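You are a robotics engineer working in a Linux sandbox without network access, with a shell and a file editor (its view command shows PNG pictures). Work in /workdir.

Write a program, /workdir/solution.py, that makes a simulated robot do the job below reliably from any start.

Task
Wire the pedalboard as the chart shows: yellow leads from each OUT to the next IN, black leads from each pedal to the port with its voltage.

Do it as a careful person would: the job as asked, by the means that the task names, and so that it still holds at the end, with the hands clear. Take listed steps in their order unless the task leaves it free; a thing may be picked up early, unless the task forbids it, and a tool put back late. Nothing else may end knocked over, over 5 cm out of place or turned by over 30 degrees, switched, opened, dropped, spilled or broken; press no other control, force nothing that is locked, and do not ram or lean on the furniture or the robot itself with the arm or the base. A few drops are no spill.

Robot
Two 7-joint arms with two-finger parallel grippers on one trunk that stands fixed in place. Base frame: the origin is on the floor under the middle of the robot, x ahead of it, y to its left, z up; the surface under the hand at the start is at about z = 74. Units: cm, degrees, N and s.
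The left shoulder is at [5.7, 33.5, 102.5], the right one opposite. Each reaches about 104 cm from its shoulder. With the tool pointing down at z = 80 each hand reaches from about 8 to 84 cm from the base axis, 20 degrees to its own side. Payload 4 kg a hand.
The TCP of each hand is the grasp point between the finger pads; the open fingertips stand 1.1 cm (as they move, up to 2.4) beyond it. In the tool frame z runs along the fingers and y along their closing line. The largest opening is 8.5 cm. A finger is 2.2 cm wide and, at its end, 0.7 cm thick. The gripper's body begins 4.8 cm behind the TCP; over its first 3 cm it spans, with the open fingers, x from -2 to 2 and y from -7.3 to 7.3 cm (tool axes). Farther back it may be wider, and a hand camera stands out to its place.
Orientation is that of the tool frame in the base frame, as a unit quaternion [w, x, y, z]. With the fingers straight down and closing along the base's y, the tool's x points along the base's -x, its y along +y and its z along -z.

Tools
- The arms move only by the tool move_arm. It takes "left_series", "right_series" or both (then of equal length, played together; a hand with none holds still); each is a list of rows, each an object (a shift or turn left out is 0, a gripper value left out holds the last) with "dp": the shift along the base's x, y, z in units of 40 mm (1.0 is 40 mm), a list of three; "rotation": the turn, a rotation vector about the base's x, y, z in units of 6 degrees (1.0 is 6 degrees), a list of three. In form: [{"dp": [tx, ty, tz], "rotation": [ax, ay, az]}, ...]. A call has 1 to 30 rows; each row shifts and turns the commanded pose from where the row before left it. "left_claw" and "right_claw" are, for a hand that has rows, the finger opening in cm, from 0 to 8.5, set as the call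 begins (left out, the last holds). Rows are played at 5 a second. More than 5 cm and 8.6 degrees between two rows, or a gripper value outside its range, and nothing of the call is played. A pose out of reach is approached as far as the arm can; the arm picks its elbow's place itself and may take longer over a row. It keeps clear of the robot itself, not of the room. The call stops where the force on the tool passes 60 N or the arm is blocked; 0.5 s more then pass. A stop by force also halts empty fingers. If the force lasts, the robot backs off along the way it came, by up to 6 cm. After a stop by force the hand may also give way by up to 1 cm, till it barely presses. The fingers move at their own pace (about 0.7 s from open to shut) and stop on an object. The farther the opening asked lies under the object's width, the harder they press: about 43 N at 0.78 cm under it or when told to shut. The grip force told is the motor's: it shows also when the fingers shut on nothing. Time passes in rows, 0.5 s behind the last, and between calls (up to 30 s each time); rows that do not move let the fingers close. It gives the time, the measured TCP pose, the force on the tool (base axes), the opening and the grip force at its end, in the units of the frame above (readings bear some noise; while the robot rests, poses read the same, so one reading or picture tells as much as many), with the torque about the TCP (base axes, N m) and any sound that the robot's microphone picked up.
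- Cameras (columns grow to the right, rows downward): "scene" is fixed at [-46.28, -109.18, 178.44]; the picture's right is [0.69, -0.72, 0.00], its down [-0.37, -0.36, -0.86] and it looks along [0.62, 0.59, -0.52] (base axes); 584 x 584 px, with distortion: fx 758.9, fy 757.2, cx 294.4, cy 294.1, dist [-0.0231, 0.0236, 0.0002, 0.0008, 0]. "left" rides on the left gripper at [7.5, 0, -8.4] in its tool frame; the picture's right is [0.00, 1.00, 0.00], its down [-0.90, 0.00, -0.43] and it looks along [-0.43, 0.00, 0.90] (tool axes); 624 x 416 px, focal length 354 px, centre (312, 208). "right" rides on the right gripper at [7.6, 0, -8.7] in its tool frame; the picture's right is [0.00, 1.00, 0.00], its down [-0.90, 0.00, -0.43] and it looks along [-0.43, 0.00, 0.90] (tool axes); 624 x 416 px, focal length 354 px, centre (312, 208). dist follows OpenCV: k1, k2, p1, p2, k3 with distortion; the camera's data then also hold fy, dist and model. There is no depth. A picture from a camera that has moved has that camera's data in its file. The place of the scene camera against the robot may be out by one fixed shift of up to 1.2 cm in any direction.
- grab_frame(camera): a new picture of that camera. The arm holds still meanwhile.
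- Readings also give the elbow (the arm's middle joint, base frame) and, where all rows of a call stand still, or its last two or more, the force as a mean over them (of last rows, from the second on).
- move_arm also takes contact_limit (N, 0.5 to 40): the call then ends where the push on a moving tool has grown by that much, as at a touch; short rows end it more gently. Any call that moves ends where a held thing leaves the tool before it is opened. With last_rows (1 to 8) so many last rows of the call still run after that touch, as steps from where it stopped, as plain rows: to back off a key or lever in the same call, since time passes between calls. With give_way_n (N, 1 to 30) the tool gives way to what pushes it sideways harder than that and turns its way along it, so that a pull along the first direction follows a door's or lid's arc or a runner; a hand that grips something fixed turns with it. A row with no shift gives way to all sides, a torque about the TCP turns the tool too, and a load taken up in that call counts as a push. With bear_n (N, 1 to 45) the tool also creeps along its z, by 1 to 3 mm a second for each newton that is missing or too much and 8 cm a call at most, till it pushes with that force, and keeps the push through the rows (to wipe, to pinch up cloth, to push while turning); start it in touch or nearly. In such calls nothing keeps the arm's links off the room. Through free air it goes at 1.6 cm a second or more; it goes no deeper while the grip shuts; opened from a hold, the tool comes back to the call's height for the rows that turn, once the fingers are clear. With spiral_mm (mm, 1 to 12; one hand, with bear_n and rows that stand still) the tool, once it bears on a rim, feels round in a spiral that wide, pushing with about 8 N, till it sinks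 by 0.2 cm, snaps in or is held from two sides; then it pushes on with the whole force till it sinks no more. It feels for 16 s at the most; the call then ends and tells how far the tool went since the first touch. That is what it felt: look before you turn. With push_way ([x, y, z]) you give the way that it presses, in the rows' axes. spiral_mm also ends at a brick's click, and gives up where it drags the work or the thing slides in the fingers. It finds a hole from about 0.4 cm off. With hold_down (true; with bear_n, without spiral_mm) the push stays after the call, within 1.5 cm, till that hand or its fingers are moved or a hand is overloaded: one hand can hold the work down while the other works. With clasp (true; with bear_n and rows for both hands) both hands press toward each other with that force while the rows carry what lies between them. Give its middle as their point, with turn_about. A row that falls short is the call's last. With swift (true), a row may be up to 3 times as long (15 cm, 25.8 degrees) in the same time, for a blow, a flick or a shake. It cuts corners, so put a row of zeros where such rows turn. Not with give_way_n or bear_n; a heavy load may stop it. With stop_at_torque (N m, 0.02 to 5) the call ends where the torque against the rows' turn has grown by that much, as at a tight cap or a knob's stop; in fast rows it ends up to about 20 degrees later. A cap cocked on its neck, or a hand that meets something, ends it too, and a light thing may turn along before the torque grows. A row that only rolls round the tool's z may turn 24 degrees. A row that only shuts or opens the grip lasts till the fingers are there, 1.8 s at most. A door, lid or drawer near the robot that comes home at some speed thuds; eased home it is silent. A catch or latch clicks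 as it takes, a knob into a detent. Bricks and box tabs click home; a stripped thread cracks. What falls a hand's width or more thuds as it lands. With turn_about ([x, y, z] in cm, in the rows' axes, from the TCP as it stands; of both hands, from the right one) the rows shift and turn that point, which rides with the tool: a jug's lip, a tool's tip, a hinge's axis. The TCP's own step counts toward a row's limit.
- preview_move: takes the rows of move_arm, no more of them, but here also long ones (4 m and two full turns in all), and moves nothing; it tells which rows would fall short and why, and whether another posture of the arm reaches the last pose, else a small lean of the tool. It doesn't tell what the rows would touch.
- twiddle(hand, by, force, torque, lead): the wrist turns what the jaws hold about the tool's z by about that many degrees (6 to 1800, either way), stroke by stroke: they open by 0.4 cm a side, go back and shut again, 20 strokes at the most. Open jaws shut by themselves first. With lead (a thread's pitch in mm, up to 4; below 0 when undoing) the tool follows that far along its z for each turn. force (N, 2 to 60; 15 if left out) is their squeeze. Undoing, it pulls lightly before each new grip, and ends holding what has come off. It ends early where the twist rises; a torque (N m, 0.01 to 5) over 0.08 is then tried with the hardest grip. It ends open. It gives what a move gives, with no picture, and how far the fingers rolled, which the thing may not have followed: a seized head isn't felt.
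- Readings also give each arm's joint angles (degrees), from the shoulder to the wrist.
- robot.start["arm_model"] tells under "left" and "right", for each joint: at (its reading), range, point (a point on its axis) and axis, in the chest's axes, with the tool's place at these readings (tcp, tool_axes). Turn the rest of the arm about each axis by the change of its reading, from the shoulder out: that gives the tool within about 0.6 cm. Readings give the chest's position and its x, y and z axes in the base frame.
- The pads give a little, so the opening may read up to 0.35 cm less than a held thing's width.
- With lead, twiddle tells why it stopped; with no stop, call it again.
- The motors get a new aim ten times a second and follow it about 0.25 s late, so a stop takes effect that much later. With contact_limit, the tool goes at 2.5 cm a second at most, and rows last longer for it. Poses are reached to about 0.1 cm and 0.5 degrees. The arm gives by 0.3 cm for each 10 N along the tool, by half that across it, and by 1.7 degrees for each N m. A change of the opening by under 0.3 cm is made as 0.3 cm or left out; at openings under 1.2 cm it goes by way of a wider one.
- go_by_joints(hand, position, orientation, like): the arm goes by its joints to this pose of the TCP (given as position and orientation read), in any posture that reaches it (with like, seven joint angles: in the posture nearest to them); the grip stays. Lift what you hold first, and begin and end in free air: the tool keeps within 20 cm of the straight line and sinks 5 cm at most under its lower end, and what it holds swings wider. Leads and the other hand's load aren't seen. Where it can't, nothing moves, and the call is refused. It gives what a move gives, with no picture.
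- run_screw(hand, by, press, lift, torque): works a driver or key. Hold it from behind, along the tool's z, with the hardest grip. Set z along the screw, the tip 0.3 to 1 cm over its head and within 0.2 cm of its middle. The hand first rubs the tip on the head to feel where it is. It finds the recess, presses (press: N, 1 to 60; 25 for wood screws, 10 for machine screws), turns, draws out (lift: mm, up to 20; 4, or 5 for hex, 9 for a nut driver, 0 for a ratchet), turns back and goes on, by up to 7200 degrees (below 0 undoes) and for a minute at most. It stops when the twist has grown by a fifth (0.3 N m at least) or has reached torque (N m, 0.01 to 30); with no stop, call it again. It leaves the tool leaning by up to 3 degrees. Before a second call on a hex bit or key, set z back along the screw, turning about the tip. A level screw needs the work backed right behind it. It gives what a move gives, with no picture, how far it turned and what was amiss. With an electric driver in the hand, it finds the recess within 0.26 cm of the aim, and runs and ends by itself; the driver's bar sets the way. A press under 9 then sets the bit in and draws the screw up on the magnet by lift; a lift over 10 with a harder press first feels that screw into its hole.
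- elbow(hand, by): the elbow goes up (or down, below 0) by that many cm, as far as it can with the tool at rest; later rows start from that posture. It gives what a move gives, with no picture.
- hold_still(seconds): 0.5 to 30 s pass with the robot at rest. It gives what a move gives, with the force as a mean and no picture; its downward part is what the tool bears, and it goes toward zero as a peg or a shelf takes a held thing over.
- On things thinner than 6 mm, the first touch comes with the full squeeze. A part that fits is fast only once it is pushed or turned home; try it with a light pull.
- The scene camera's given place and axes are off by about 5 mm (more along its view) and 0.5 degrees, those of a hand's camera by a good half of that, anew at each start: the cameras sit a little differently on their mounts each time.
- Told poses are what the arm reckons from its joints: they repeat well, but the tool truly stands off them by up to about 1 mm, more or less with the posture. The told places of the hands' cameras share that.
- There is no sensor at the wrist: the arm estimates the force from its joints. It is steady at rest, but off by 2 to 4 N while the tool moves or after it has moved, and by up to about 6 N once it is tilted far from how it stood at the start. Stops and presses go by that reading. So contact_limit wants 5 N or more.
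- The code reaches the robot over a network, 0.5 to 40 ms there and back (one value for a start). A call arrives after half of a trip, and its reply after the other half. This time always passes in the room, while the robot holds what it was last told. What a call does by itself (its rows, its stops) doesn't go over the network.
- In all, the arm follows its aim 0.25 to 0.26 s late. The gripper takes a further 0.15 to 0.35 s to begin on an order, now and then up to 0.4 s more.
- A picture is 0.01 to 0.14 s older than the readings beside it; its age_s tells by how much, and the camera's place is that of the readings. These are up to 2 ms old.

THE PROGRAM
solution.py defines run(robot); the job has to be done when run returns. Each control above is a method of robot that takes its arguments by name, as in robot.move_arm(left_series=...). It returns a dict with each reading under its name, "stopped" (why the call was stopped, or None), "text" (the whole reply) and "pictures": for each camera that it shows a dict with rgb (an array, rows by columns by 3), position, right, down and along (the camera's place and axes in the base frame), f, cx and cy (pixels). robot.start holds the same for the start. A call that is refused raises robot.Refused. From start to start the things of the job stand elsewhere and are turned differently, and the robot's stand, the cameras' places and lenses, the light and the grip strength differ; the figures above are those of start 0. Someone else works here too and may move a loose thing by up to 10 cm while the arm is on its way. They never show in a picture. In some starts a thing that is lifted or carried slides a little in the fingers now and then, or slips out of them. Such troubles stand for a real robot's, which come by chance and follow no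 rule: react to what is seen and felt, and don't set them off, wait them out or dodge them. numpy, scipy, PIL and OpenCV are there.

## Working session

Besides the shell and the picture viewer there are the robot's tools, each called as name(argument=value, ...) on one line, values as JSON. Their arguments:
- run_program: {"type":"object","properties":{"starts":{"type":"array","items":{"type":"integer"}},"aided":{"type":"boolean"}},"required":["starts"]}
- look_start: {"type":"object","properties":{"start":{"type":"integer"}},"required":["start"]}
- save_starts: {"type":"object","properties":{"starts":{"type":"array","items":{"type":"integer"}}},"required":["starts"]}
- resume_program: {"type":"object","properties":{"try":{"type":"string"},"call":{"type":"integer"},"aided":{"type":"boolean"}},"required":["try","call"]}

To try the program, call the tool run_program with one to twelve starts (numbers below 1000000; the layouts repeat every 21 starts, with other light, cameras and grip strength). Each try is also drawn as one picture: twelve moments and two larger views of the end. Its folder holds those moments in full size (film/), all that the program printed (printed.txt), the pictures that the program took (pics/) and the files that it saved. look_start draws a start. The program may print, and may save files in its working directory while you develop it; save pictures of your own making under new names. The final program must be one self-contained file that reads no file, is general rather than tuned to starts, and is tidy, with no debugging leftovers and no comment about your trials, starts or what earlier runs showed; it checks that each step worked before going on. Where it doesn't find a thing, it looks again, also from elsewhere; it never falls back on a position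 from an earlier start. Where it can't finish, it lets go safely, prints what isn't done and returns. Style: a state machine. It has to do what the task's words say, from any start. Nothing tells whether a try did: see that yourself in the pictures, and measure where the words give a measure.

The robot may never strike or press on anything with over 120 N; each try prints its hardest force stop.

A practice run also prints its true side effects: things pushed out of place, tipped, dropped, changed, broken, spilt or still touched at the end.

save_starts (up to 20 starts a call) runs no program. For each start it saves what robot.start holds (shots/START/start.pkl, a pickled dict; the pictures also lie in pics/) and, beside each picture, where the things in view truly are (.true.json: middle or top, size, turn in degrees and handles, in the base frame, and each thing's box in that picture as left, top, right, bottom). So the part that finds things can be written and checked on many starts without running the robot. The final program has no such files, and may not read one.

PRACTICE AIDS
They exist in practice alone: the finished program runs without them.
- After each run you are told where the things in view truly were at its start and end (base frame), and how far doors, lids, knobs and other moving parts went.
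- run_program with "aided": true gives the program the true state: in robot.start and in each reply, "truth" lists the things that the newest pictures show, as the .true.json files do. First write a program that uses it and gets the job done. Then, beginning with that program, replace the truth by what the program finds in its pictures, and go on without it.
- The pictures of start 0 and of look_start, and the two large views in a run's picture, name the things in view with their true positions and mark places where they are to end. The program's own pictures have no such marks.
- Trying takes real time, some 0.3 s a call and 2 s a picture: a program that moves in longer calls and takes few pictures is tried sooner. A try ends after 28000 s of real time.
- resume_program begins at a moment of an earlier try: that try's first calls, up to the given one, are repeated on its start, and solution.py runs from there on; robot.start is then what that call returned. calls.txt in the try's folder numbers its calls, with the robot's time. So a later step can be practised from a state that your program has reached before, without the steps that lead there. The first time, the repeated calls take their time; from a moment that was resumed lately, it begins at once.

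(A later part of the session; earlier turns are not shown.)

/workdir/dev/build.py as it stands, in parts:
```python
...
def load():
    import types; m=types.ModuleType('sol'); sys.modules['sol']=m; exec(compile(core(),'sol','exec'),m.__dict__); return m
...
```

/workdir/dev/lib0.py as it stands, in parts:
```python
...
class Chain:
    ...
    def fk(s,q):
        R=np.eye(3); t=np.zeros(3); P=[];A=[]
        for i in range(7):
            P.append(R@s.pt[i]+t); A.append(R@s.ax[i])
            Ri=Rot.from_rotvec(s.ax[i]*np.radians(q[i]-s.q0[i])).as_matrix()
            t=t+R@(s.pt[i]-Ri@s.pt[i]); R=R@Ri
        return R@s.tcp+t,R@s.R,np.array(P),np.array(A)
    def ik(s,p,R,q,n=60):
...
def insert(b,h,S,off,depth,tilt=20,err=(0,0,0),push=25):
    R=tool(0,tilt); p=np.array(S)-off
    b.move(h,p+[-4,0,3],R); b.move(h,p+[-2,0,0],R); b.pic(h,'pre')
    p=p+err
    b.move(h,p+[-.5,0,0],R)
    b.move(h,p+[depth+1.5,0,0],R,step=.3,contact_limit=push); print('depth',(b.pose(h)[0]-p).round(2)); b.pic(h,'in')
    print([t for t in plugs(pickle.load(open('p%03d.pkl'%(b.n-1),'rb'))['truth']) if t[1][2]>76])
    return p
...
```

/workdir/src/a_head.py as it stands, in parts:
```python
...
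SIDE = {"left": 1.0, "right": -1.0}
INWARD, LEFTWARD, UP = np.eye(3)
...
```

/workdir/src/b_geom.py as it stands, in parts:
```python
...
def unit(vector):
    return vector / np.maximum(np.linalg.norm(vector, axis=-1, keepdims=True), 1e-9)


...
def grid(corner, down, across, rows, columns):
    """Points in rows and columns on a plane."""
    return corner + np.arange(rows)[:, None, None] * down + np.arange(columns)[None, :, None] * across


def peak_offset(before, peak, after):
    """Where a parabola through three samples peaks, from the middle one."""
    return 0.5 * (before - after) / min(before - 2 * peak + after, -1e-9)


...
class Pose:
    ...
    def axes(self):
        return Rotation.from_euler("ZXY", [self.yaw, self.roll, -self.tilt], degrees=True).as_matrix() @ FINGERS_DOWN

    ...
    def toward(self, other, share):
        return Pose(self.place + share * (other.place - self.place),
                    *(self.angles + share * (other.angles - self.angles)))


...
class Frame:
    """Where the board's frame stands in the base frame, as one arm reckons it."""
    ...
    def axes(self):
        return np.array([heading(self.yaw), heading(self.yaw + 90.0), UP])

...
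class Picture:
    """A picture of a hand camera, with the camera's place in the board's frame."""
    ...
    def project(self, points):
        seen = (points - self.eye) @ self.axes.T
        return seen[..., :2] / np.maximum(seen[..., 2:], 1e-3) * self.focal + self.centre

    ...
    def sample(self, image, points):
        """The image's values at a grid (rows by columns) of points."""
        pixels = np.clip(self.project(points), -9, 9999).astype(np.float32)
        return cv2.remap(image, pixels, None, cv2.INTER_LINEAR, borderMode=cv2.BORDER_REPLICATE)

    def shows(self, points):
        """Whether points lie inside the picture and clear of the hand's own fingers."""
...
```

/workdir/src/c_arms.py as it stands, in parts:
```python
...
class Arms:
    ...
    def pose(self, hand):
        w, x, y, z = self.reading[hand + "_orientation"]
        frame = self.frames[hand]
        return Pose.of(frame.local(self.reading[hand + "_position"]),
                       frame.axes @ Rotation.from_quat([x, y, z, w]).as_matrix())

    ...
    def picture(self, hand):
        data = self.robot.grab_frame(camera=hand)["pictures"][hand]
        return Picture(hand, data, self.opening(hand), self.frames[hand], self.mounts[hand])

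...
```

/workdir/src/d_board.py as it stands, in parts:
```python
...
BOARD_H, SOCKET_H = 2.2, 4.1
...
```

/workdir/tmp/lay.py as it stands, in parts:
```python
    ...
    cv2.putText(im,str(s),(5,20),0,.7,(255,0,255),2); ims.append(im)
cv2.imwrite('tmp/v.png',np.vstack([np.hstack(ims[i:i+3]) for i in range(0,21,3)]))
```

```bash
cd /workdir && for s in 1 9 15; do grep "t=" runs/008_start$s/printed.txt | head -6 | cut -c1-200; done; grep "t=" runs/006_start0/printed.txt | head -3 | cut -c1-200; grep -c "q \[" runs/00[567]*/printed.txt; grep -h "q \[" runs/005_start0/printed.txt | cut -c1-150 | awk 'NR%3==0' | head -30
```

```text
   #1 t=10.4 go_b l[44.01 36.01 32.02] [0. 0.1 0. ] op8.52 F[2 0 0] q[ -57 30 -82 91 -150 -85 -27]   
   #2 t=24.3 go_b r[ 43.98 -36.01 32.01] [-0.1 -0.1 -0.1] op8.52 F[1 1 1] q[ -57 30 -82 91 -150 -86 -27]   
   #3 t=25.6 move l[42. 23.95 37.97] [ 0.3 21.9 0.3] op8.52 F[0 0 0] q[ -81 15 -117 102 -152 -68 -42] r[ 42.03 -24.02 37.99] [ 0.1 22.1 -0.1] op8.52 F[-2 0 -1] q[ -81 16 -118 102 -151 -68 -42]   ["lef
   #6 t=27.4 move l[-16.72 19.25 41.03] [-12.4 47.9 -0.2] op8.52 F[-1 0 -2] q[ -81 -3 -106 105 -164 -28 -25] r[-16.76 -13.21 41.08] [11.9 47.9 0.3] op8.52 F[-3 -1 -2] q[ -78 14 -107 109 -138 -33 -39] 
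   #9 t=29.2 move l[-14.35 19.96 20.02] [ 0.2 25.2 0.2] op8.52 F[1 0 0] q[-142 -25 -162 102 -175 -31 -28] r[-14.27 -15.97 19.87] [ 0.3 25. -0. ] op8.52 F[-2 -1 0] q[ -25 33 -58 108 -121 -44 -64]   ["l
   #12 t=30.4 move l[-12.24 21.5 18.69] [-10.4 25. 0.6] op8.52 F[-1 -1 0] q[-156 -26 -174 103 -176 -27 -12] r[-11.5 -13.87 18.2 ] [-13.8 25.3 0.1] op8.52 F[-3 -1 0] q[ -11 36 -49 101 -118 -49 -81]   [
   #1 t=11.9 go_b l[44.01 35.95 32.03] [-0.3 0.2 0.1] op8.51 F[-1 -1 -1] q[ -57 30 -82 91 -150 -85 -27]   
   #2 t=24.9 go_b r[ 44.01 -36.04 32. ] [-0. -0.1 0.1] op8.51 F[-2 1 -2] q[ -57 30 -83 91 -150 -86 -27]   
   #3 t=26.3 move l[41.97 24.03 37.89] [ 0.4 21.7 -0.3] op8.51 F[-2 -2 0] q[ -81 16 -117 102 -152 -68 -42] r[ 42. -23.92 38.01] [-0.2 22.1 -0.3] op8.51 F[-1 0 0] q[ -81 15 -118 102 -152 -68 -42]   ["l
   #6 t=27.9 move l[-16.59 19.23 41.1 ] [-12.3 48. 0.3] op8.51 F[ 0 -2 0] q[ -77 14 -107 109 -136 -34 -40] r[-16.69 -13.23 41.03] [12.1 47.7 -0.1] op8.51 F[-4 1 0] q[ -83 -4 -108 105 -164 -29 -26]   [
   #9 t=29.7 move l[-14.46 19.93 19.91] [ 0.3 25.1 0.1] op8.51 F[-2 0 0] q[ -22 33 -58 107 -120 -46 -68] r[-14.31 -16.04 19.99] [-0.2 25.5 0.1] op8.51 F[-3 2 1] q[-145 -24 -163 105 -175 -29 -25]   ["l
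   #12 t=31.2 move l[-7.28 25.27 15.62] [-35.1 24.9 -0.2] op8.51 F[-2 -1 0] q[ -40 59 -77 95 -114 -52 -16] r[ -7.44 -10.94 15.55] [-34.8 24.7 0.1] op8.51 F[-3 2 -1] q[-135 -45 -153 77 -176 -50 -64]   
   #1 t=13.5 go_b l[44.03 36. 32.02] [-0.1 -0.3 -0. ] op8.52 F[-1 2 1] q[ -56 30 -82 91 -150 -86 -27]   
   #2 t=24.7 go_b r[ 43.97 -36.02 32. ] [0.1 0. 0.1] op8.52 F[-1 0 1] q[ -57 30 -82 91 -150 -85 -27]   
   #3 t=26.0 move l[41.93 24. 37.96] [ 0.4 22.4 0. ] op8.52 F[-1 2 -2] q[ -79 17 -118 103 -149 -69 -45] r[ 42.05 -23.97 38. ] [-0.2 22.1 -0.3] op8.52 F[-2 -2 1] q[ -82 15 -118 102 -152 -68 -41]   ["le
   #6 t=28.0 move l[-16.61 19.3 41.01] [-12.2 48.1 -0.1] op8.52 F[ 2 3 -1] q[ -98 -13 -130 96 -165 -32 -34] r[-16.77 -13.25 41.03] [12.2 47.7 0.2] op8.52 F[-4 0 3] q[ -84 28 -111 110 -129 -39 -34]   [
   #9 t=29.7 move l[-14.35 19.96 20.04] [ 0.1 25.1 0. ] op8.52 F[ 1 1 -2] q[-130 -32 -158 91 -176 -38 -36] r[-14.29 -16.02 20. ] [-0.2 25.4 -0.2] op8.52 F[-4 -1 1] q[ -43 34 -63 110 -122 -40 -51]   ["
   #12 t=30.8 move l[-10.88 22.46 17.74] [-17.4 25.1 0.6] op8.52 F[ 0 0 -1] q[-150 -32 -175 94 -176 -30 -12] r[-10.08 -12.88 17.3 ] [-21.1 25. 0. ] op8.52 F[-2 -2 2] q[ -21 38 -49 101 -117 -49 -80]   
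t=98.0 right at [ 45.   -37.94 102.96] err [ 0.    0.06 -0.04] rot [-0.2 -0.1 -0.3] q [ -57   33  -80   94 -147  -82  -27] F [0.9, -0.2, -0.4] op 8.52 0.0 stop None wall 0.0 []
t=101.7 l [61.2  14.47 83.  ] err [ 0.09 -0.08 -0.14] [0.4 0.1 0.2] F [-0.1, -3.0, -0.6] op 1.41 stop  []
t=102.6 l [63.15 14.42 79.94] err [ 0.04 -0.13 -0.2 ] [-0.2 -0.   0.2] F [-1.5, -2.2, 1.8] op 1.41 stop  []
runs/005_start0/printed.txt:27
runs/006_start0/printed.txt:1
runs/007_start0/printed.txt:2
t=93.7 left at [64.64 14.53 80.15] err [-0.03 -0.03  0.01] rot [0.1 0.4 0.4] q [-11  64 -63  89 -98 -60 -76] F [-1.0, -2.1, -1.1] op 1.41 42.7 stop No
t=95.8 left at [65.29 14.48 80.14] err [ 0.02 -0.08  0.  ] rot [ 0.4 -0.  -0.3] q [-11  64 -63  89 -98 -60 -75] F [-1.9, -2.2, -0.5] op 1.41 43.1 stop
t=97.9 left at [65.77 14.54 80.15] err [-0.1  -0.02  0.01] rot [ 0.2  0.1 -0.1] q [-11  64 -63  88 -98 -60 -74] F [-2.3, -4.5, -0.4] op 1.41 42.8 stop
t=100.0 left at [66.34 14.53 80.2 ] err [-0.13 -0.03  0.06] rot [-0.   0.3  0.1] q [-11  65 -63  86 -99 -60 -73] F [-4.1, -5.1, 0.8] op 1.41 42.6 stop
t=102.1 left at [67.   14.54 80.09] err [-0.07 -0.02 -0.05] rot [ 0.  -0.  -0.1] q [-11  66 -64  85 -98 -61 -72] F [-7.0, -2.8, -2.3] op 1.41 42.4 sto
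t=104.2 left at [67.78 14.5  80.11] err [ 0.11 -0.06 -0.03] rot [-0.  -0.   0.2] q [-10  66 -64  83 -98 -61 -71] F [-12.9, -4.7, -0.8] op 1.41 42.8 st
t=106.3 left at [68.27 14.51 80.13] err [ 0.   -0.05 -0.01] rot [ 0.1 -0.2 -0.1] q [-10  67 -64  82 -98 -61 -70] F [-12.3, -5.0, -0.1] op 1.41 42.4 st
t=108.4 left at [68.28 14.52 80.15] err [0.   0.   0.01] rot [0.1 0.1 0. ] q [-10  67 -64  82 -99 -61 -70] F [-10.4, -6.9, -1.5] op 1.41 42.4 stop Non
t=113.1 left at [52.03 19.92 99.99] err [ 0.03 -0.08 -0.01] rot [ 0.2  0.1 -0.3] q [ -22   49  -82   81 -132  -90  -55] F [0.7, -2.0, -0.1] op 8.52 0.
```

```bash
cd /workdir && cat > tmp/kin.py <<'E'
import sys; sys.path.insert(0,'dev'); import build; S=build.load()
import pickle,numpy as np
exec(open('dev/lib0.py').read().split('class Bot:')[0])
d=pickle.load(open('shots/1/start.pkl','rb')); chest=np.array(d['chest position'])
C={h:Chain(d['arm_model'][h],chest) for h in S.HANDS}
def swivel(h,q):
    p,R,P,A=C[h].fk(q); a=S.unit(P[5]-P[1]); e=P[3]-P[1]; e-=a*(e@a); up=S.unit(S.UP-a*a[2]); out=np.cross(up,a)*S.SIDE[h]
    return np.degrees(np.arctan2(e@out,e@up))
def follow(h,q,a,b,n=25,W=np.ones(7)):
    for k in range(1,n+1):
        t=a.toward(b,k/n); q,e=C[h].ik(t.place,t.axes,q)
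    return q,e
if __name__=='__main__':
    P=S.Pose; A=np.array
    seq=[P(A([44,-36,106.])),P(A([42,-24,112.]),0,22),P(A([70.7-16.76,-6.6-13.21,115]),12,48),P(A([70.7-14.3,-6.6-16,94]),0,25),P(A([70.7-11.5,-6.6-13.9,92.2]),-13.8,25),P(A([70.7-9.9,-6.6-16,87.4]),0,35),P(A([70.7-7.3,-6.6-21.2,89.5]),35,25),P(A([70.7-5.44,-6.6-17.7,93.2]),12,8),P(A([70.7-25,-6.6-30,115]),0,8)]
    q=A([-57,30,-82,91,-150,-86,-27.]); q,_=C['right'].ik(seq[0].place,seq[0].axes,q)
    for a,b in zip(seq,seq[1:]): q,e=follow('right',q,a,b); print(q.round(),round(swivel('right',q)))
    for q in ([-57,30,-82,91,-150,-86,-27],[-81,16,-118,102,-151,-68,-42],[-78,14,-107,109,-138,-33,-39],[-25,33,-58,108,-121,-44,-64],[-11,36,-49,101,-118,-49,-81],[-8,35,-33,115,-86,-26,-99],[-42,58,-75,96,-117,-49,-12],[-20,54,-65,71,-128,-75,-28],[-62,26,-89,80,-151,-91,-22]): print(q,round(swivel('right',A(q,float))))
E
python3 tmp/kin.py
```

```text
[ -81.   16. -117.  102. -151.  -68.  -42.] 22
[ -78.   13. -108.  109. -137.  -33.  -41.] 17
[ -22.   30.  -54.  108. -124.  -41.  -63.] 27
[  -9.   35.  -45.  101. -121.  -48.  -80.] 26
[  -9.   35.  -35.  115.  -84.  -28. -101.] 21
[ -40.   52.  -67.   96. -124.  -44.   -8.] 50
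[ -18.   51.  -58.   71. -134.  -72.  -25.] 45
[ -62.   19.  -79.   80. -159.  -88.  -15.] 29
[-57, 30, -82, 91, -150, -86, -27] 40
[-81, 16, -118, 102, -151, -68, -42] 23
[-78, 14, -107, 109, -138, -33, -39] 19
[-25, 33, -58, 108, -121, -44, -64] 31
[-11, 36, -49, 101, -118, -49, -81] 29
[-8, 35, -33, 115, -86, -26, -99] 19
[-42, 58, -75, 96, -117, -49, -12] 59
[-20, 54, -65, 71, -128, -75, -28] 52
[-62, 26, -89, 80, -151, -91, -22] 41
```

```bash
cd /workdir && cat > tmp/kin2.py <<'E'
import sys; sys.path.insert(0,'tmp'); from kin import *
from scipy.optimize import least_squares
def solve(h,pose,psi,q):
    def r(q):
        p,R,_,_=C[h].fk(q); return np.r_[p-pose.place,30*Rot.from_matrix(R@pose.axes.T).as_rotvec(),.3*(swivel(h,q)-psi)]
    x=least_squares(r,q,max_nfev=30); return x.x,np.abs(x.fun).max()
P=S.Pose; A=np.array
poses={'post':P(A([46,12,115.]),0,8),'post2':P(A([46,33,115.]),0,8),'ins':P(A([68,20,80.]),0,12),'insC':P(A([68,-5,80.]),0,20),
 'gL':P(A([58,45,77.]),90,12),'gL130':P(A([56,35,77.]),135,12),'gR':P(A([58,10,77.]),-90,12),'gR130':P(A([56,10,77.]),-135,12),'gLc':P(A([56,0,77.]),90,12),'gLc130':P(A([56,0,77.]),135,12),'gRo':P(A([56,45,77.]),-100,12),'far':P(A([58,70,77.]),90,20),
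 '6ins':P(A([45,58,80.]),44,12),'6g':P(A([20,65,77.]),134,12),'6g2':P(A([42,38,77.]),-46,12),'6post':P(A([36,33,115.]),44,8),'idle':P(A([40,50,108.]),0,0)}
for k,p in poses.items():
    out=[]
    for psi in (30,45,60,75):
        q=A([-40,45,-76,95,-130,-70,-44.+(-p.yaw*.8)]); q,e=solve('left',p,psi,q); out.append('%s%s'%(' '.join('%4d'%v for v in q),' !' if e>.1 else '  '))
    print('%7s'%k,'|'.join(out))
E
python3 tmp/kin2.py
```

```text
   post   -7   23  -62   70 -153  -92  -49  | -12   30  -79   70 -142  -97  -57  | -12   38  -93   70 -132 -103  -65  | -10   45 -104   70 -122 -111  -71  
  post2  -55   19  -79   80 -157  -88  -21  | -56   27  -92   80 -147  -93  -31  | -53   36 -103   80 -138  -99  -40  | -49   43 -112   80 -129 -107  -48  
    ins   -4   55  -35   76 -135  -49  -42  | -11   61  -52   76 -120  -57  -51  | -15   68  -66   76 -106  -67  -56  | -17   76  -80   76  -95  -77  -58  
   insC   23   63  -32   57 -128  -55  -63  |  18   68  -48   57 -113  -62  -68  |  15   73  -63   57  -99  -70  -70  |  13   79  -77   57  -86  -78  -71  
     gL  -26   54  -36   89 -127  -55 -122  | -34   61  -52   88 -114  -65 -129  | -38   69  -66   88 -103  -77 -133  | -41   77  -79   88  -94  -88 -136  
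  gL130  -16   56  -35   83 -138  -64 -167  | -23   62  -51   83 -125  -72 -175  | -27   70  -66   83 -114  -82 -181  | -30   78  -79   83 -104  -92 -185  
     gR   -1   56  -35   83 -154  -44   52  |  -8   62  -51   83 -135  -50   39  | -13   70  -66   83 -120  -59   31  | -15   78  -79   83 -108  -69   25  
  gR130    1   58  -34   76 -158  -57   99  |  -5   64  -50   76 -142  -62   89  |  -9   71  -65   75 -127  -69   80  | -11   78  -78   75 -115  -78   74  
    gLc   25   64  -32   59 -140  -74 -148  |  20   69  -48   58 -126  -80 -154  |  16   74  -62   58 -113  -87 -158  |  14   80  -77   58 -100  -95 -161  
 gLc130   23   67  -31   50 -149  -80 -184  |  19   71  -46   50 -135  -84 -189  |  16   76  -61   50 -122  -90 -194  |  14   81  -76   49 -108  -96 -198  
    gRo  -39   56  -35   84 -156  -53  100  | -46   62  -51   84 -140  -59   88  | -50   69  -66   83 -126  -67   79  | -52   78  -79   83 -114  -77   73  
    far  -43   60  -33   74 -119  -56 -100  | -49   65  -49   74 -106  -66 -105  | -54   72  -64   74  -94  -76 -107  | -56   80  -77   74  -83  -86 -107  
   6ins  -60   43  -44  113 -117  -36  -68  | -68   52  -60  113 -106  -49  -76  | -73   62  -73  112  -98  -63  -80  | -74   72  -85  112  -92  -77  -82  
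     6g  -87   43  -44  127 -107  -43 -147  | -95   53  -60  127 -101  -57 -152  |-100   63  -72  126  -97  -72 -155  |-102   74  -83  126  -94  -86 -157  
    6g2  -48   43  -44  127 -120  -21    4  | -56   53  -60  127 -106  -35   -8  | -61   63  -72  127  -99  -49  -13  | -63   74  -83  127  -95  -64  -16  
  6post  -83   18 -113   92 -155  -93  -73  | -72   26 -115   92 -147  -98  -84  | -63   34 -119   92 -141 -105  -94  | -54   41 -125   92 -135 -113 -105  
   idle  -76   22  -72   88 -158  -84    3  | -79   31  -86   88 -148  -90   -7  | -78   40  -98   88 -139  -96  -16  | -74   49 -108   88 -131 -104  -25  
```

```bash
cd /workdir && cat > tmp/mm.py <<'E'
import sys,pickle,cv2,numpy as np
# usage: mm.py cols scale run:idx,idx ...
cols=int(sys.argv[1]); sc=float(sys.argv[2]); ims=[]
for a in sys.argv[3:]:
    run,idx=a.split(':')
    for i in idx.split(','):
        d=pickle.load(open(f'runs/{run}/p{int(i):03d}.pkl','rb')); im=np.ascontiguousarray(d['rgb'][:,:,::-1])
        if d['cam']!='scene': im=cv2.rotate(im,cv2.ROTATE_180)
        else: im=cv2.resize(im[97:486],(624,416))
        im=cv2.resize(im,None,fx=sc,fy=sc,interpolation=cv2.INTER_CUBIC if sc>1 else cv2.INTER_AREA)
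        cv2.putText(im,run.split('start')[-1]+':'+i+' '+d['cam'][0]+' '+str(d.get('tag','')),(5,18),0,.55,(255,0,255),2); ims.append(im)
while len(ims)%cols: ims.append(np.zeros_like(ims[0]))
cv2.imwrite('tmp/v.png',np.vstack([np.hstack(ims[i:i+cols]) for i in range(0,len(ims),cols)]))
E
python3 tmp/mm.py 3 1 008_start4:2,4,14 008_start14:3,7,15 008_start6:0,2,10
```

```text
(no output)
```

View /workdir/tmp/v.png

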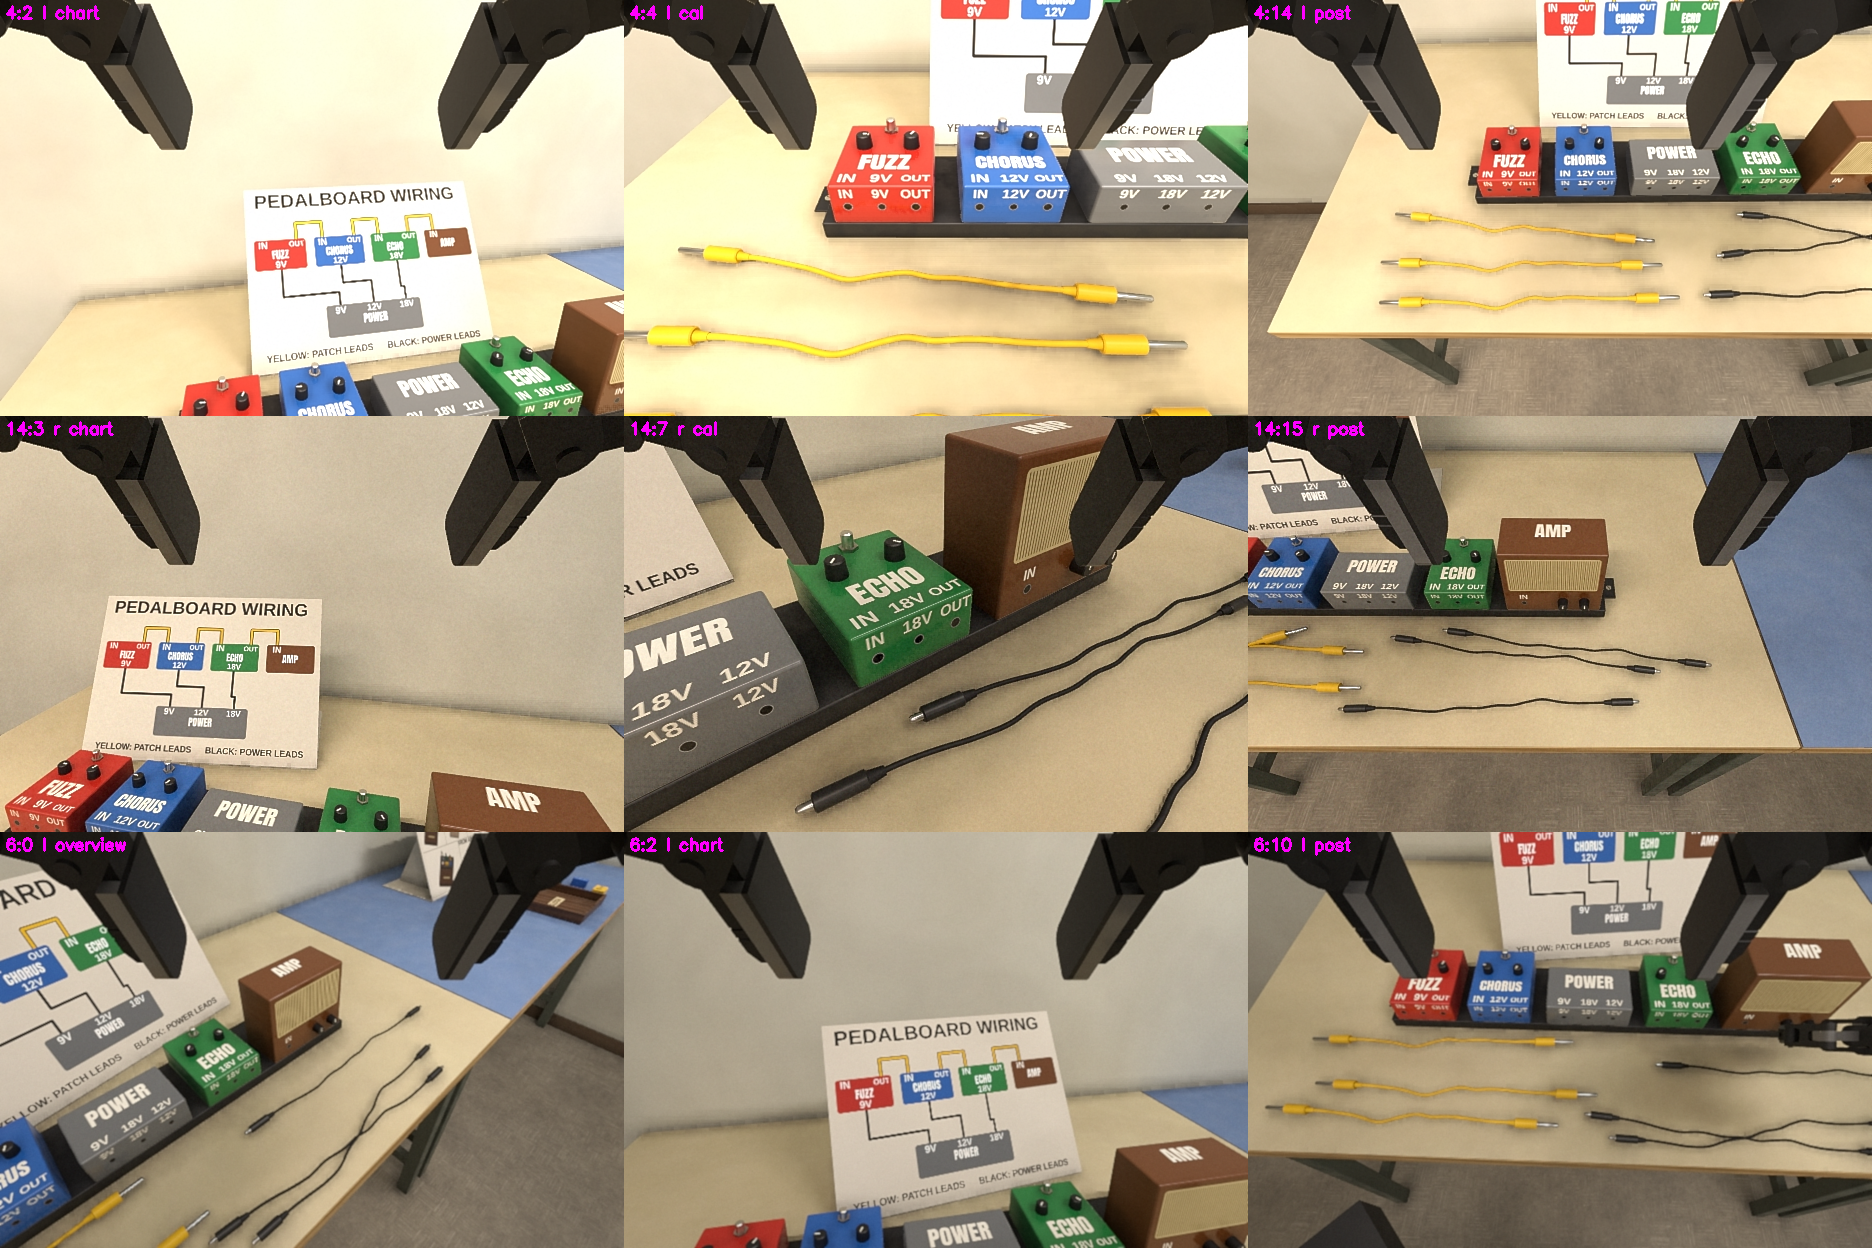

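```bash
cd /workdir && python3 - <<'E'
s=open('src/d_board.py').read()
s+='''

# The printed labels, one character for 0.125 cm.
LABEL_NAMES = ("IN", "OUT", "9V", "12V", "18V")
LABEL_PRINT = """\\
                      |                      |                      |                      |                      |
      .. .+   +.      |  .++.  ..   ......++ |      +++ .+.  .+.    |   .+.   ++. ..   ..  |   .+.  .+++ ++   ++  |
      ++ +#+  #.      | +#++#+ .#   #++++#++.|     +#+#+.#+  +#     |  .##.  #++#..#.  ++  |  +##. .#++#..#.  ++  |
      ++ ++#. #.      | #+  .#..#   ++  +#   |     ++ .#.++  ++     |  ..#.  .  ++ #. .#.  |  ..#. .#. +. +. .#.  |
      ++ ++++ #.      |.#.   ++.#   #+  +#   |     ++.+#..#..#.     |    #.    .#. ++ .#   |    #.  ++++  ++ ++   |
      ++ ++.#.#.      |.#.   ++.#   #+  .#   |     .##+#. +.++      |    #.   +#.  .#.++   |    #+  ++++. .#.+.   |
      ++ ++ ++#.      | ++  .#..#. .#.  .#   |      . +#  ++++      |    #.  .#.    +++.   |    ++ .#. ++  +++.   |
      ++ #+ .##.      | .#++#+  +#+#+.  +#   |     +#+#+  .##.      |  ..#+..#+...  +#+    |  .+#++.#++#+  +#+    |
      ++ +.  .+.      |  .++.    .+..   ..   |      +++    +.       |  +++++.+++++  .+.    |  +++++ .++.   .+.    |
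                      |                      |                      |                      |                      |"""
FACE_CELL = 0.0625
LABELS = [cv2.resize(np.array([[" .+#".index(mark) for mark in line.split("|")[index]]
                               for line in LABEL_PRINT.splitlines()], np.float32),
                     None, fx=2, fy=2, interpolation=cv2.INTER_CUBIC) for index in range(len(LABEL_NAMES))]
LABEL_RISE = 1.45               # from a socket up to the middle of its label


@dataclass
class Sighting:
    """A socket in one picture."""
    picture: Picture
    pixel: np.ndarray
    v: float
    colour: np.ndarray
    label_match: np.ndarray


@dataclass(frozen=True)
class Socket:
    box: str
    label: str
    v: float

    def __str__(self):
        return f"{self.box} {self.label}"

    @property
    def mouth(self):
        return np.array([0.0, self.v, SOCKET_H])


def sight_sockets(picture):
    """Dark discs under a label on the boxes' fronts."""
    corner = np.array([0.0, picture.eye[1] + 32.0, SOCKET_H + 4.0])
    points = grid(corner, -FACE_CELL * UP, -FACE_CELL * LEFTWARD, 104, 1024)
    face, shown = picture.sample(picture.rgb, points), picture.shows(points)
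    value = face.max(-1)
    radius = np.hypot(*np.mgrid[-10:11, -10:11]) * FACE_CELL
    disc = cv2.matchTemplate(value, np.clip((radius - 0.33) / 0.1 + 0.5, 0, 1).astype(np.float32), cv2.TM_CCOEFF_NORMED)
    disc = np.pad(disc, 10)
    print_match = [np.pad(cv2.matchTemplate(face.min(-1), label, cv2.TM_CCOEFF_NORMED), ((10, 9), (22, 21)))
                   for label in LABELS]
    sightings = []
    for row, column in np.argwhere((disc > 0.6) & (disc == cv2.dilate(disc, np.ones((15, 15), np.uint8)))):
        label_row = row - round(LABEL_RISE / FACE_CELL)
        if label_row < 10 or not shown[label_row - 8:row + 8, max(column - 20, 0):column + 21].all():
            continue
        match = np.array([scores[label_row - 4:label_row + 5, column - 4:column + 5].max() for scores in print_match])
        colour = np.median(face[row - 6:row + 2, np.r_[column - 10:column - 8, column + 9:column + 11]], axis=(0, 1))
        if match.max() > 0.6 and value[row, column] < 0.7 * colour.max():
            place = (points[row, column] - FACE_CELL * peak_offset(*disc[row - 1:row + 2, column]) * UP
                     - FACE_CELL * peak_offset(*disc[row, column - 1:column + 2]) * LEFTWARD)
            sightings.append(Sighting(picture, picture.project(place), place[1], colour, match))
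    return sightings
'''
open('src/d_board.py','w').write(s)
E
cat > tmp/dat.py <<'E'
import sys; sys.path.insert(0,'/workdir/dev'); import build; S=build.load()
import pickle,glob,numpy as np,cv2
np.set_printoptions(suppress=True,linewidth=200,precision=2)
def raw(run,i): return pickle.load(open(f'/workdir/runs/{run}/p{i:03d}.pkl','rb'))
def pic(d):
    if d['cam']=='scene': return None
    p=S.Picture(d['cam'],d,d['reading'][d['cam']+'_opening'],S.Frame(*d['frame']),d['mount']); p.d=d; return p
def pics(run,tag=None):
    D=[pickle.load(open(f,'rb')) for f in sorted(glob.glob(f'/workdir/runs/{run}/p[0-9]*.pkl'))]
    return [pic(d) for d in D if d['cam']!='scene' and (tag is None or d['tag']==tag)]
R8=['008_start%d'%s for s in (1,4,6,9,11,14,15,17)]
E
cat > tmp/t_sock.py <<'E'
from dat import *
for run in R8[:4]:
    print(run)
    for p in pics(run,'cal'):
        print(p.hand[0],' '.join('%.1f:%s(%.2f,%.2f)'%(s.v,S.LABEL_NAMES[s.label_match.argmax()],s.label_match.max(),s.label_match.max()-np.sort(s.label_match)[-2]) for s in sorted(S.sight_sockets(p),key=lambda s:-s.v)))
for run in R8:
  for p in pics(run,'cal')[:2]: print(run,[(s.colour/s.colour.max()*100).astype(int).tolist() for s in sorted(S.sight_sockets(p),key=lambda s:-s.v)][::-1 if p.hand=='right' else 1][::3])
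E
python3 tmp/t_sock.py
```

```text
008_start1
l 28.1:IN(0.92,0.32) 25.1:9V(0.90,0.26) 22.0:OUT(0.90,0.49) 16.3:IN(0.93,0.30) 13.2:12V(0.91,0.10) 10.1:OUT(0.91,0.50) 3.3:9V(0.92,0.39) -0.5:18V(0.89,0.09) -4.3:12V(0.91,0.09)
r 10.0:OUT(0.91,0.44) 3.1:9V(0.97,0.36) -0.7:18V(0.94,0.10) -4.5:12V(0.95,0.08) -11.4:IN(0.94,0.26) -14.5:18V(0.94,0.09) -17.6:OUT(0.91,0.46) -25.0:IN(0.96,0.26)
l 28.1:IN(0.95,0.35) 25.1:9V(0.92,0.35) 22.0:OUT(0.91,0.52) 16.3:IN(0.94,0.31) 13.3:12V(0.93,0.09) 10.2:OUT(0.89,0.48) -0.5:18V(0.90,0.10) -4.3:12V(0.91,0.08)
r 3.1:9V(0.94,0.28) -0.7:18V(0.95,0.09) -4.5:12V(0.92,0.08) -11.4:IN(0.94,0.26) -14.6:18V(0.93,0.08) -17.7:OUT(0.91,0.47) -25.1:IN(0.96,0.25)
l 28.1:IN(0.91,0.33) 25.1:9V(0.92,0.34) 22.0:OUT(0.87,0.49) 16.3:IN(0.93,0.32) 13.3:12V(0.92,0.07) 10.2:OUT(0.89,0.48) 3.3:9V(0.89,0.37)
r 3.1:9V(0.96,0.27) -0.7:18V(0.93,0.09) -4.5:12V(0.92,0.06) -11.4:IN(0.97,0.30) -14.5:18V(0.94,0.08) -17.6:OUT(0.92,0.49) -25.0:IN(0.97,0.29)
l 25.0:9V(0.91,0.28) 22.0:OUT(0.89,0.46) 16.3:IN(0.93,0.32) 13.2:12V(0.91,0.07) 10.2:OUT(0.89,0.44)
r -11.2:IN(0.95,0.26) -14.3:18V(0.95,0.10) -17.4:OUT(0.94,0.53) -24.8:IN(0.94,0.31)
l 25.1:9V(0.91,0.29) 22.0:OUT(0.88,0.47) 16.3:IN(0.94,0.32) 13.3:12V(0.90,0.05) 10.2:OUT(0.91,0.49) 3.3:9V(0.92,0.40)
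r 3.2:9V(0.95,0.30) -11.3:IN(0.95,0.28) -14.4:18V(0.93,0.10) -17.5:OUT(0.92,0.50) -24.9:IN(0.95,0.29)
008_start4
l 28.1:IN(0.96,0.26) 25.0:9V(0.96,0.30) 21.9:OUT(0.90,0.47) 16.0:IN(0.94,0.24) 12.9:12V(0.94,0.08) 9.8:OUT(0.91,0.48) 2.8:9V(0.96,0.36) -1.0:18V(0.94,0.10) -4.9:12V(0.93,0.08)
r 3.2:9V(0.92,0.26) -0.6:18V(0.94,0.13) -4.4:12V(0.94,0.08) -11.3:IN(0.95,0.34) -14.4:18V(0.94,0.11) -17.4:OUT(0.92,0.51) -24.7:IN(0.93,0.30)
l 28.1:IN(0.97,0.28) 25.0:9V(0.95,0.32) 21.9:OUT(0.92,0.47) 16.0:IN(0.95,0.26) 12.9:12V(0.92,0.05) 9.8:OUT(0.88,0.43) -4.9:12V(0.90,0.06)
r 3.1:9V(0.94,0.25) -0.7:18V(0.90,0.08) -4.5:12V(0.92,0.08) -11.3:IN(0.93,0.32) -14.4:18V(0.91,0.09) -17.4:OUT(0.88,0.46)
l 28.1:IN(0.97,0.31) 25.0:9V(0.97,0.35) 21.9:OUT(0.91,0.48) 16.1:IN(0.94,0.27) 12.9:12V(0.93,0.07) 9.8:OUT(0.91,0.47) 2.8:9V(0.94,0.38)
r -0.7:18V(0.85,0.05) -4.5:12V(0.89,0.10) -11.3:IN(0.93,0.33) -14.4:18V(0.87,0.06) -17.5:OUT(0.88,0.46) -24.7:IN(0.93,0.32)
l 25.0:9V(0.94,0.30) 21.9:OUT(0.90,0.45) 16.1:IN(0.97,0.29) 13.0:12V(0.92,0.06) 9.9:OUT(0.92,0.48)
r -11.3:IN(0.96,0.35) -14.4:18V(0.94,0.11) -17.5:OUT(0.89,0.46) -24.7:IN(0.92,0.33)
l 25.0:9V(0.96,0.32) 21.9:OUT(0.90,0.47) 16.1:IN(0.95,0.28) 13.0:12V(0.95,0.06) 9.8:OUT(0.94,0.51) 2.9:9V(0.96,0.38)
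r 3.2:9V(0.92,0.26) -11.3:IN(0.96,0.34) -14.4:18V(0.92,0.08) -17.5:OUT(0.91,0.51) -24.7:IN(0.95,0.34)
008_start6
l 39.9:IN(0.89,0.21) 36.9:9V(0.92,0.23) 33.9:OUT(0.90,0.42) 28.2:IN(0.93,0.20) 25.1:12V(0.88,0.04) 22.0:OUT(0.87,0.40) 14.9:9V(0.94,0.34) 11.0:18V(0.88,0.07) 7.0:12V(0.87,0.08) -0.4:IN(0.87,0.13) -3.7:18V(0.80,0.06)
r 8.1:12V(0.94,0.10) 1.2:IN(0.93,0.21) -2.0:18V(0.90,0.07) -5.2:OUT(0.86,0.45)
l 37.0:9V(0.96,0.29) 33.9:OUT(0.95,0.50) 28.2:IN(0.95,0.24) 25.0:12V(0.91,0.05) 21.9:OUT(0.87,0.41) 14.7:9V(0.93,0.35)
r 1.2:IN(0.97,0.29) -2.0:18V(0.91,0.09) -5.2:OUT(0.86,0.43) -12.8:IN(0.91,0.21)
l 25.4:12V(0.88,0.03) 22.4:OUT(0.90,0.43) 15.4:9V(0.95,0.29) 11.4:18V(0.86,0.07) 7.4:12V(0.82,0.09)
l 25.3:12V(0.88,0.03) 22.2:OUT(0.86,0.41) 15.2:9V(0.93,0.30) 11.2:18V(0.86,0.08) 7.1:12V(0.81,0.08)
008_start9
l 30.9:IN(0.93,0.21) 27.8:9V(0.93,0.28) 24.7:OUT(0.89,0.42) 18.9:IN(0.92,0.19) 15.8:12V(0.89,0.02) 12.7:OUT(0.88,0.41) 5.8:9V(0.93,0.28) 2.0:18V(0.94,0.10) -1.9:12V(0.92,0.06)
r 5.8:9V(0.93,0.26) 1.9:18V(0.93,0.08) -2.0:12V(0.91,0.08) -9.0:IN(0.96,0.28) -12.1:18V(0.92,0.09) -15.2:OUT(0.92,0.45) -22.5:IN(0.96,0.27)
l 30.9:IN(0.97,0.32) 27.8:9V(0.97,0.32) 24.7:OUT(0.95,0.47) 19.0:IN(0.92,0.21) 15.9:12V(0.89,0.02) 12.9:OUT(0.88,0.36)
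r -2.0:12V(0.90,0.08) -9.0:IN(0.94,0.30) -12.0:18V(0.95,0.13) -15.1:OUT(0.94,0.49) -22.3:IN(0.96,0.28)
l 31.0:IN(0.95,0.26) 28.0:9V(0.95,0.31) 24.9:OUT(0.94,0.50) 19.1:IN(0.95,0.22) 16.0:12V(0.92,0.04) 12.9:OUT(0.94,0.46) 6.0:9V(0.98,0.35) 2.2:18V(0.95,0.09)
r 1.7:18V(0.90,0.06) -2.1:12V(0.90,0.05) -9.1:IN(0.96,0.31) -12.2:18V(0.90,0.06) -15.3:OUT(0.90,0.48) -22.6:IN(0.95,0.30)
l 24.9:OUT(0.90,0.44) 19.1:IN(0.95,0.23) 16.0:12V(0.90,0.01) 12.9:OUT(0.92,0.46) 6.0:9V(0.96,0.38)
r 5.6:9V(0.95,0.30) 1.7:18V(0.92,0.10) -12.2:18V(0.93,0.09) -15.3:OUT(0.90,0.45) -22.6:IN(0.96,0.32)
l 31.0:IN(0.91,0.20) 27.9:9V(0.93,0.28) 24.8:OUT(0.89,0.43) 19.0:IN(0.93,0.23) 15.9:12V(0.91,0.02) 12.8:OUT(0.89,0.41) 5.9:9V(0.95,0.30) 2.1:18V(0.94,0.11)
r 1.8:18V(0.94,0.09) -2.0:12V(0.89,0.04) -9.0:IN(0.97,0.32) -12.1:18V(0.93,0.09) -15.2:OUT(0.90,0.46) -22.5:IN(0.94,0.30)
008_start1 [[100, 29, 19], [45, 65, 100], [100, 87, 77]]
008_start1 [[100, 65, 39], [49, 100, 52], [100, 97, 89]]
008_start4 [[100, 32, 22], [44, 65, 100], [100, 93, 85]]
008_start4 [[100, 61, 35], [54, 100, 51], [100, 91, 83]]
008_start6 [[100, 31, 23], [41, 64, 100], [100, 95, 87], [59, 100, 56]]
008_start6 [[50, 100, 53], [100, 96, 89]]
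008_start9 [[100, 29, 19], [47, 65, 100], [100, 89, 79]]
008_start9 [[100, 57, 31], [52, 100, 49], [100, 92, 82]]
008_start11 [[100, 29, 19], [53, 69, 100], [100, 88, 76]]
008_start11 [[100, 60, 32], [53, 100, 50], [100, 93, 83]]
008_start14 [[100, 33, 24], [42, 62, 100], [100, 95, 87]]
008_start14 [[100, 62, 35], [54, 100, 50], [100, 91, 81]]
008_start15 [[100, 29, 20], [48, 66, 100], [100, 91, 81]]
008_start15 [[100, 61, 36], [50, 100, 49], [100, 91, 82]]
008_start17 [[100, 33, 25], [40, 62, 100], [100, 95, 90]]
008_start17 [[100, 63, 37], [53, 100, 52], [100, 92, 81]]
```

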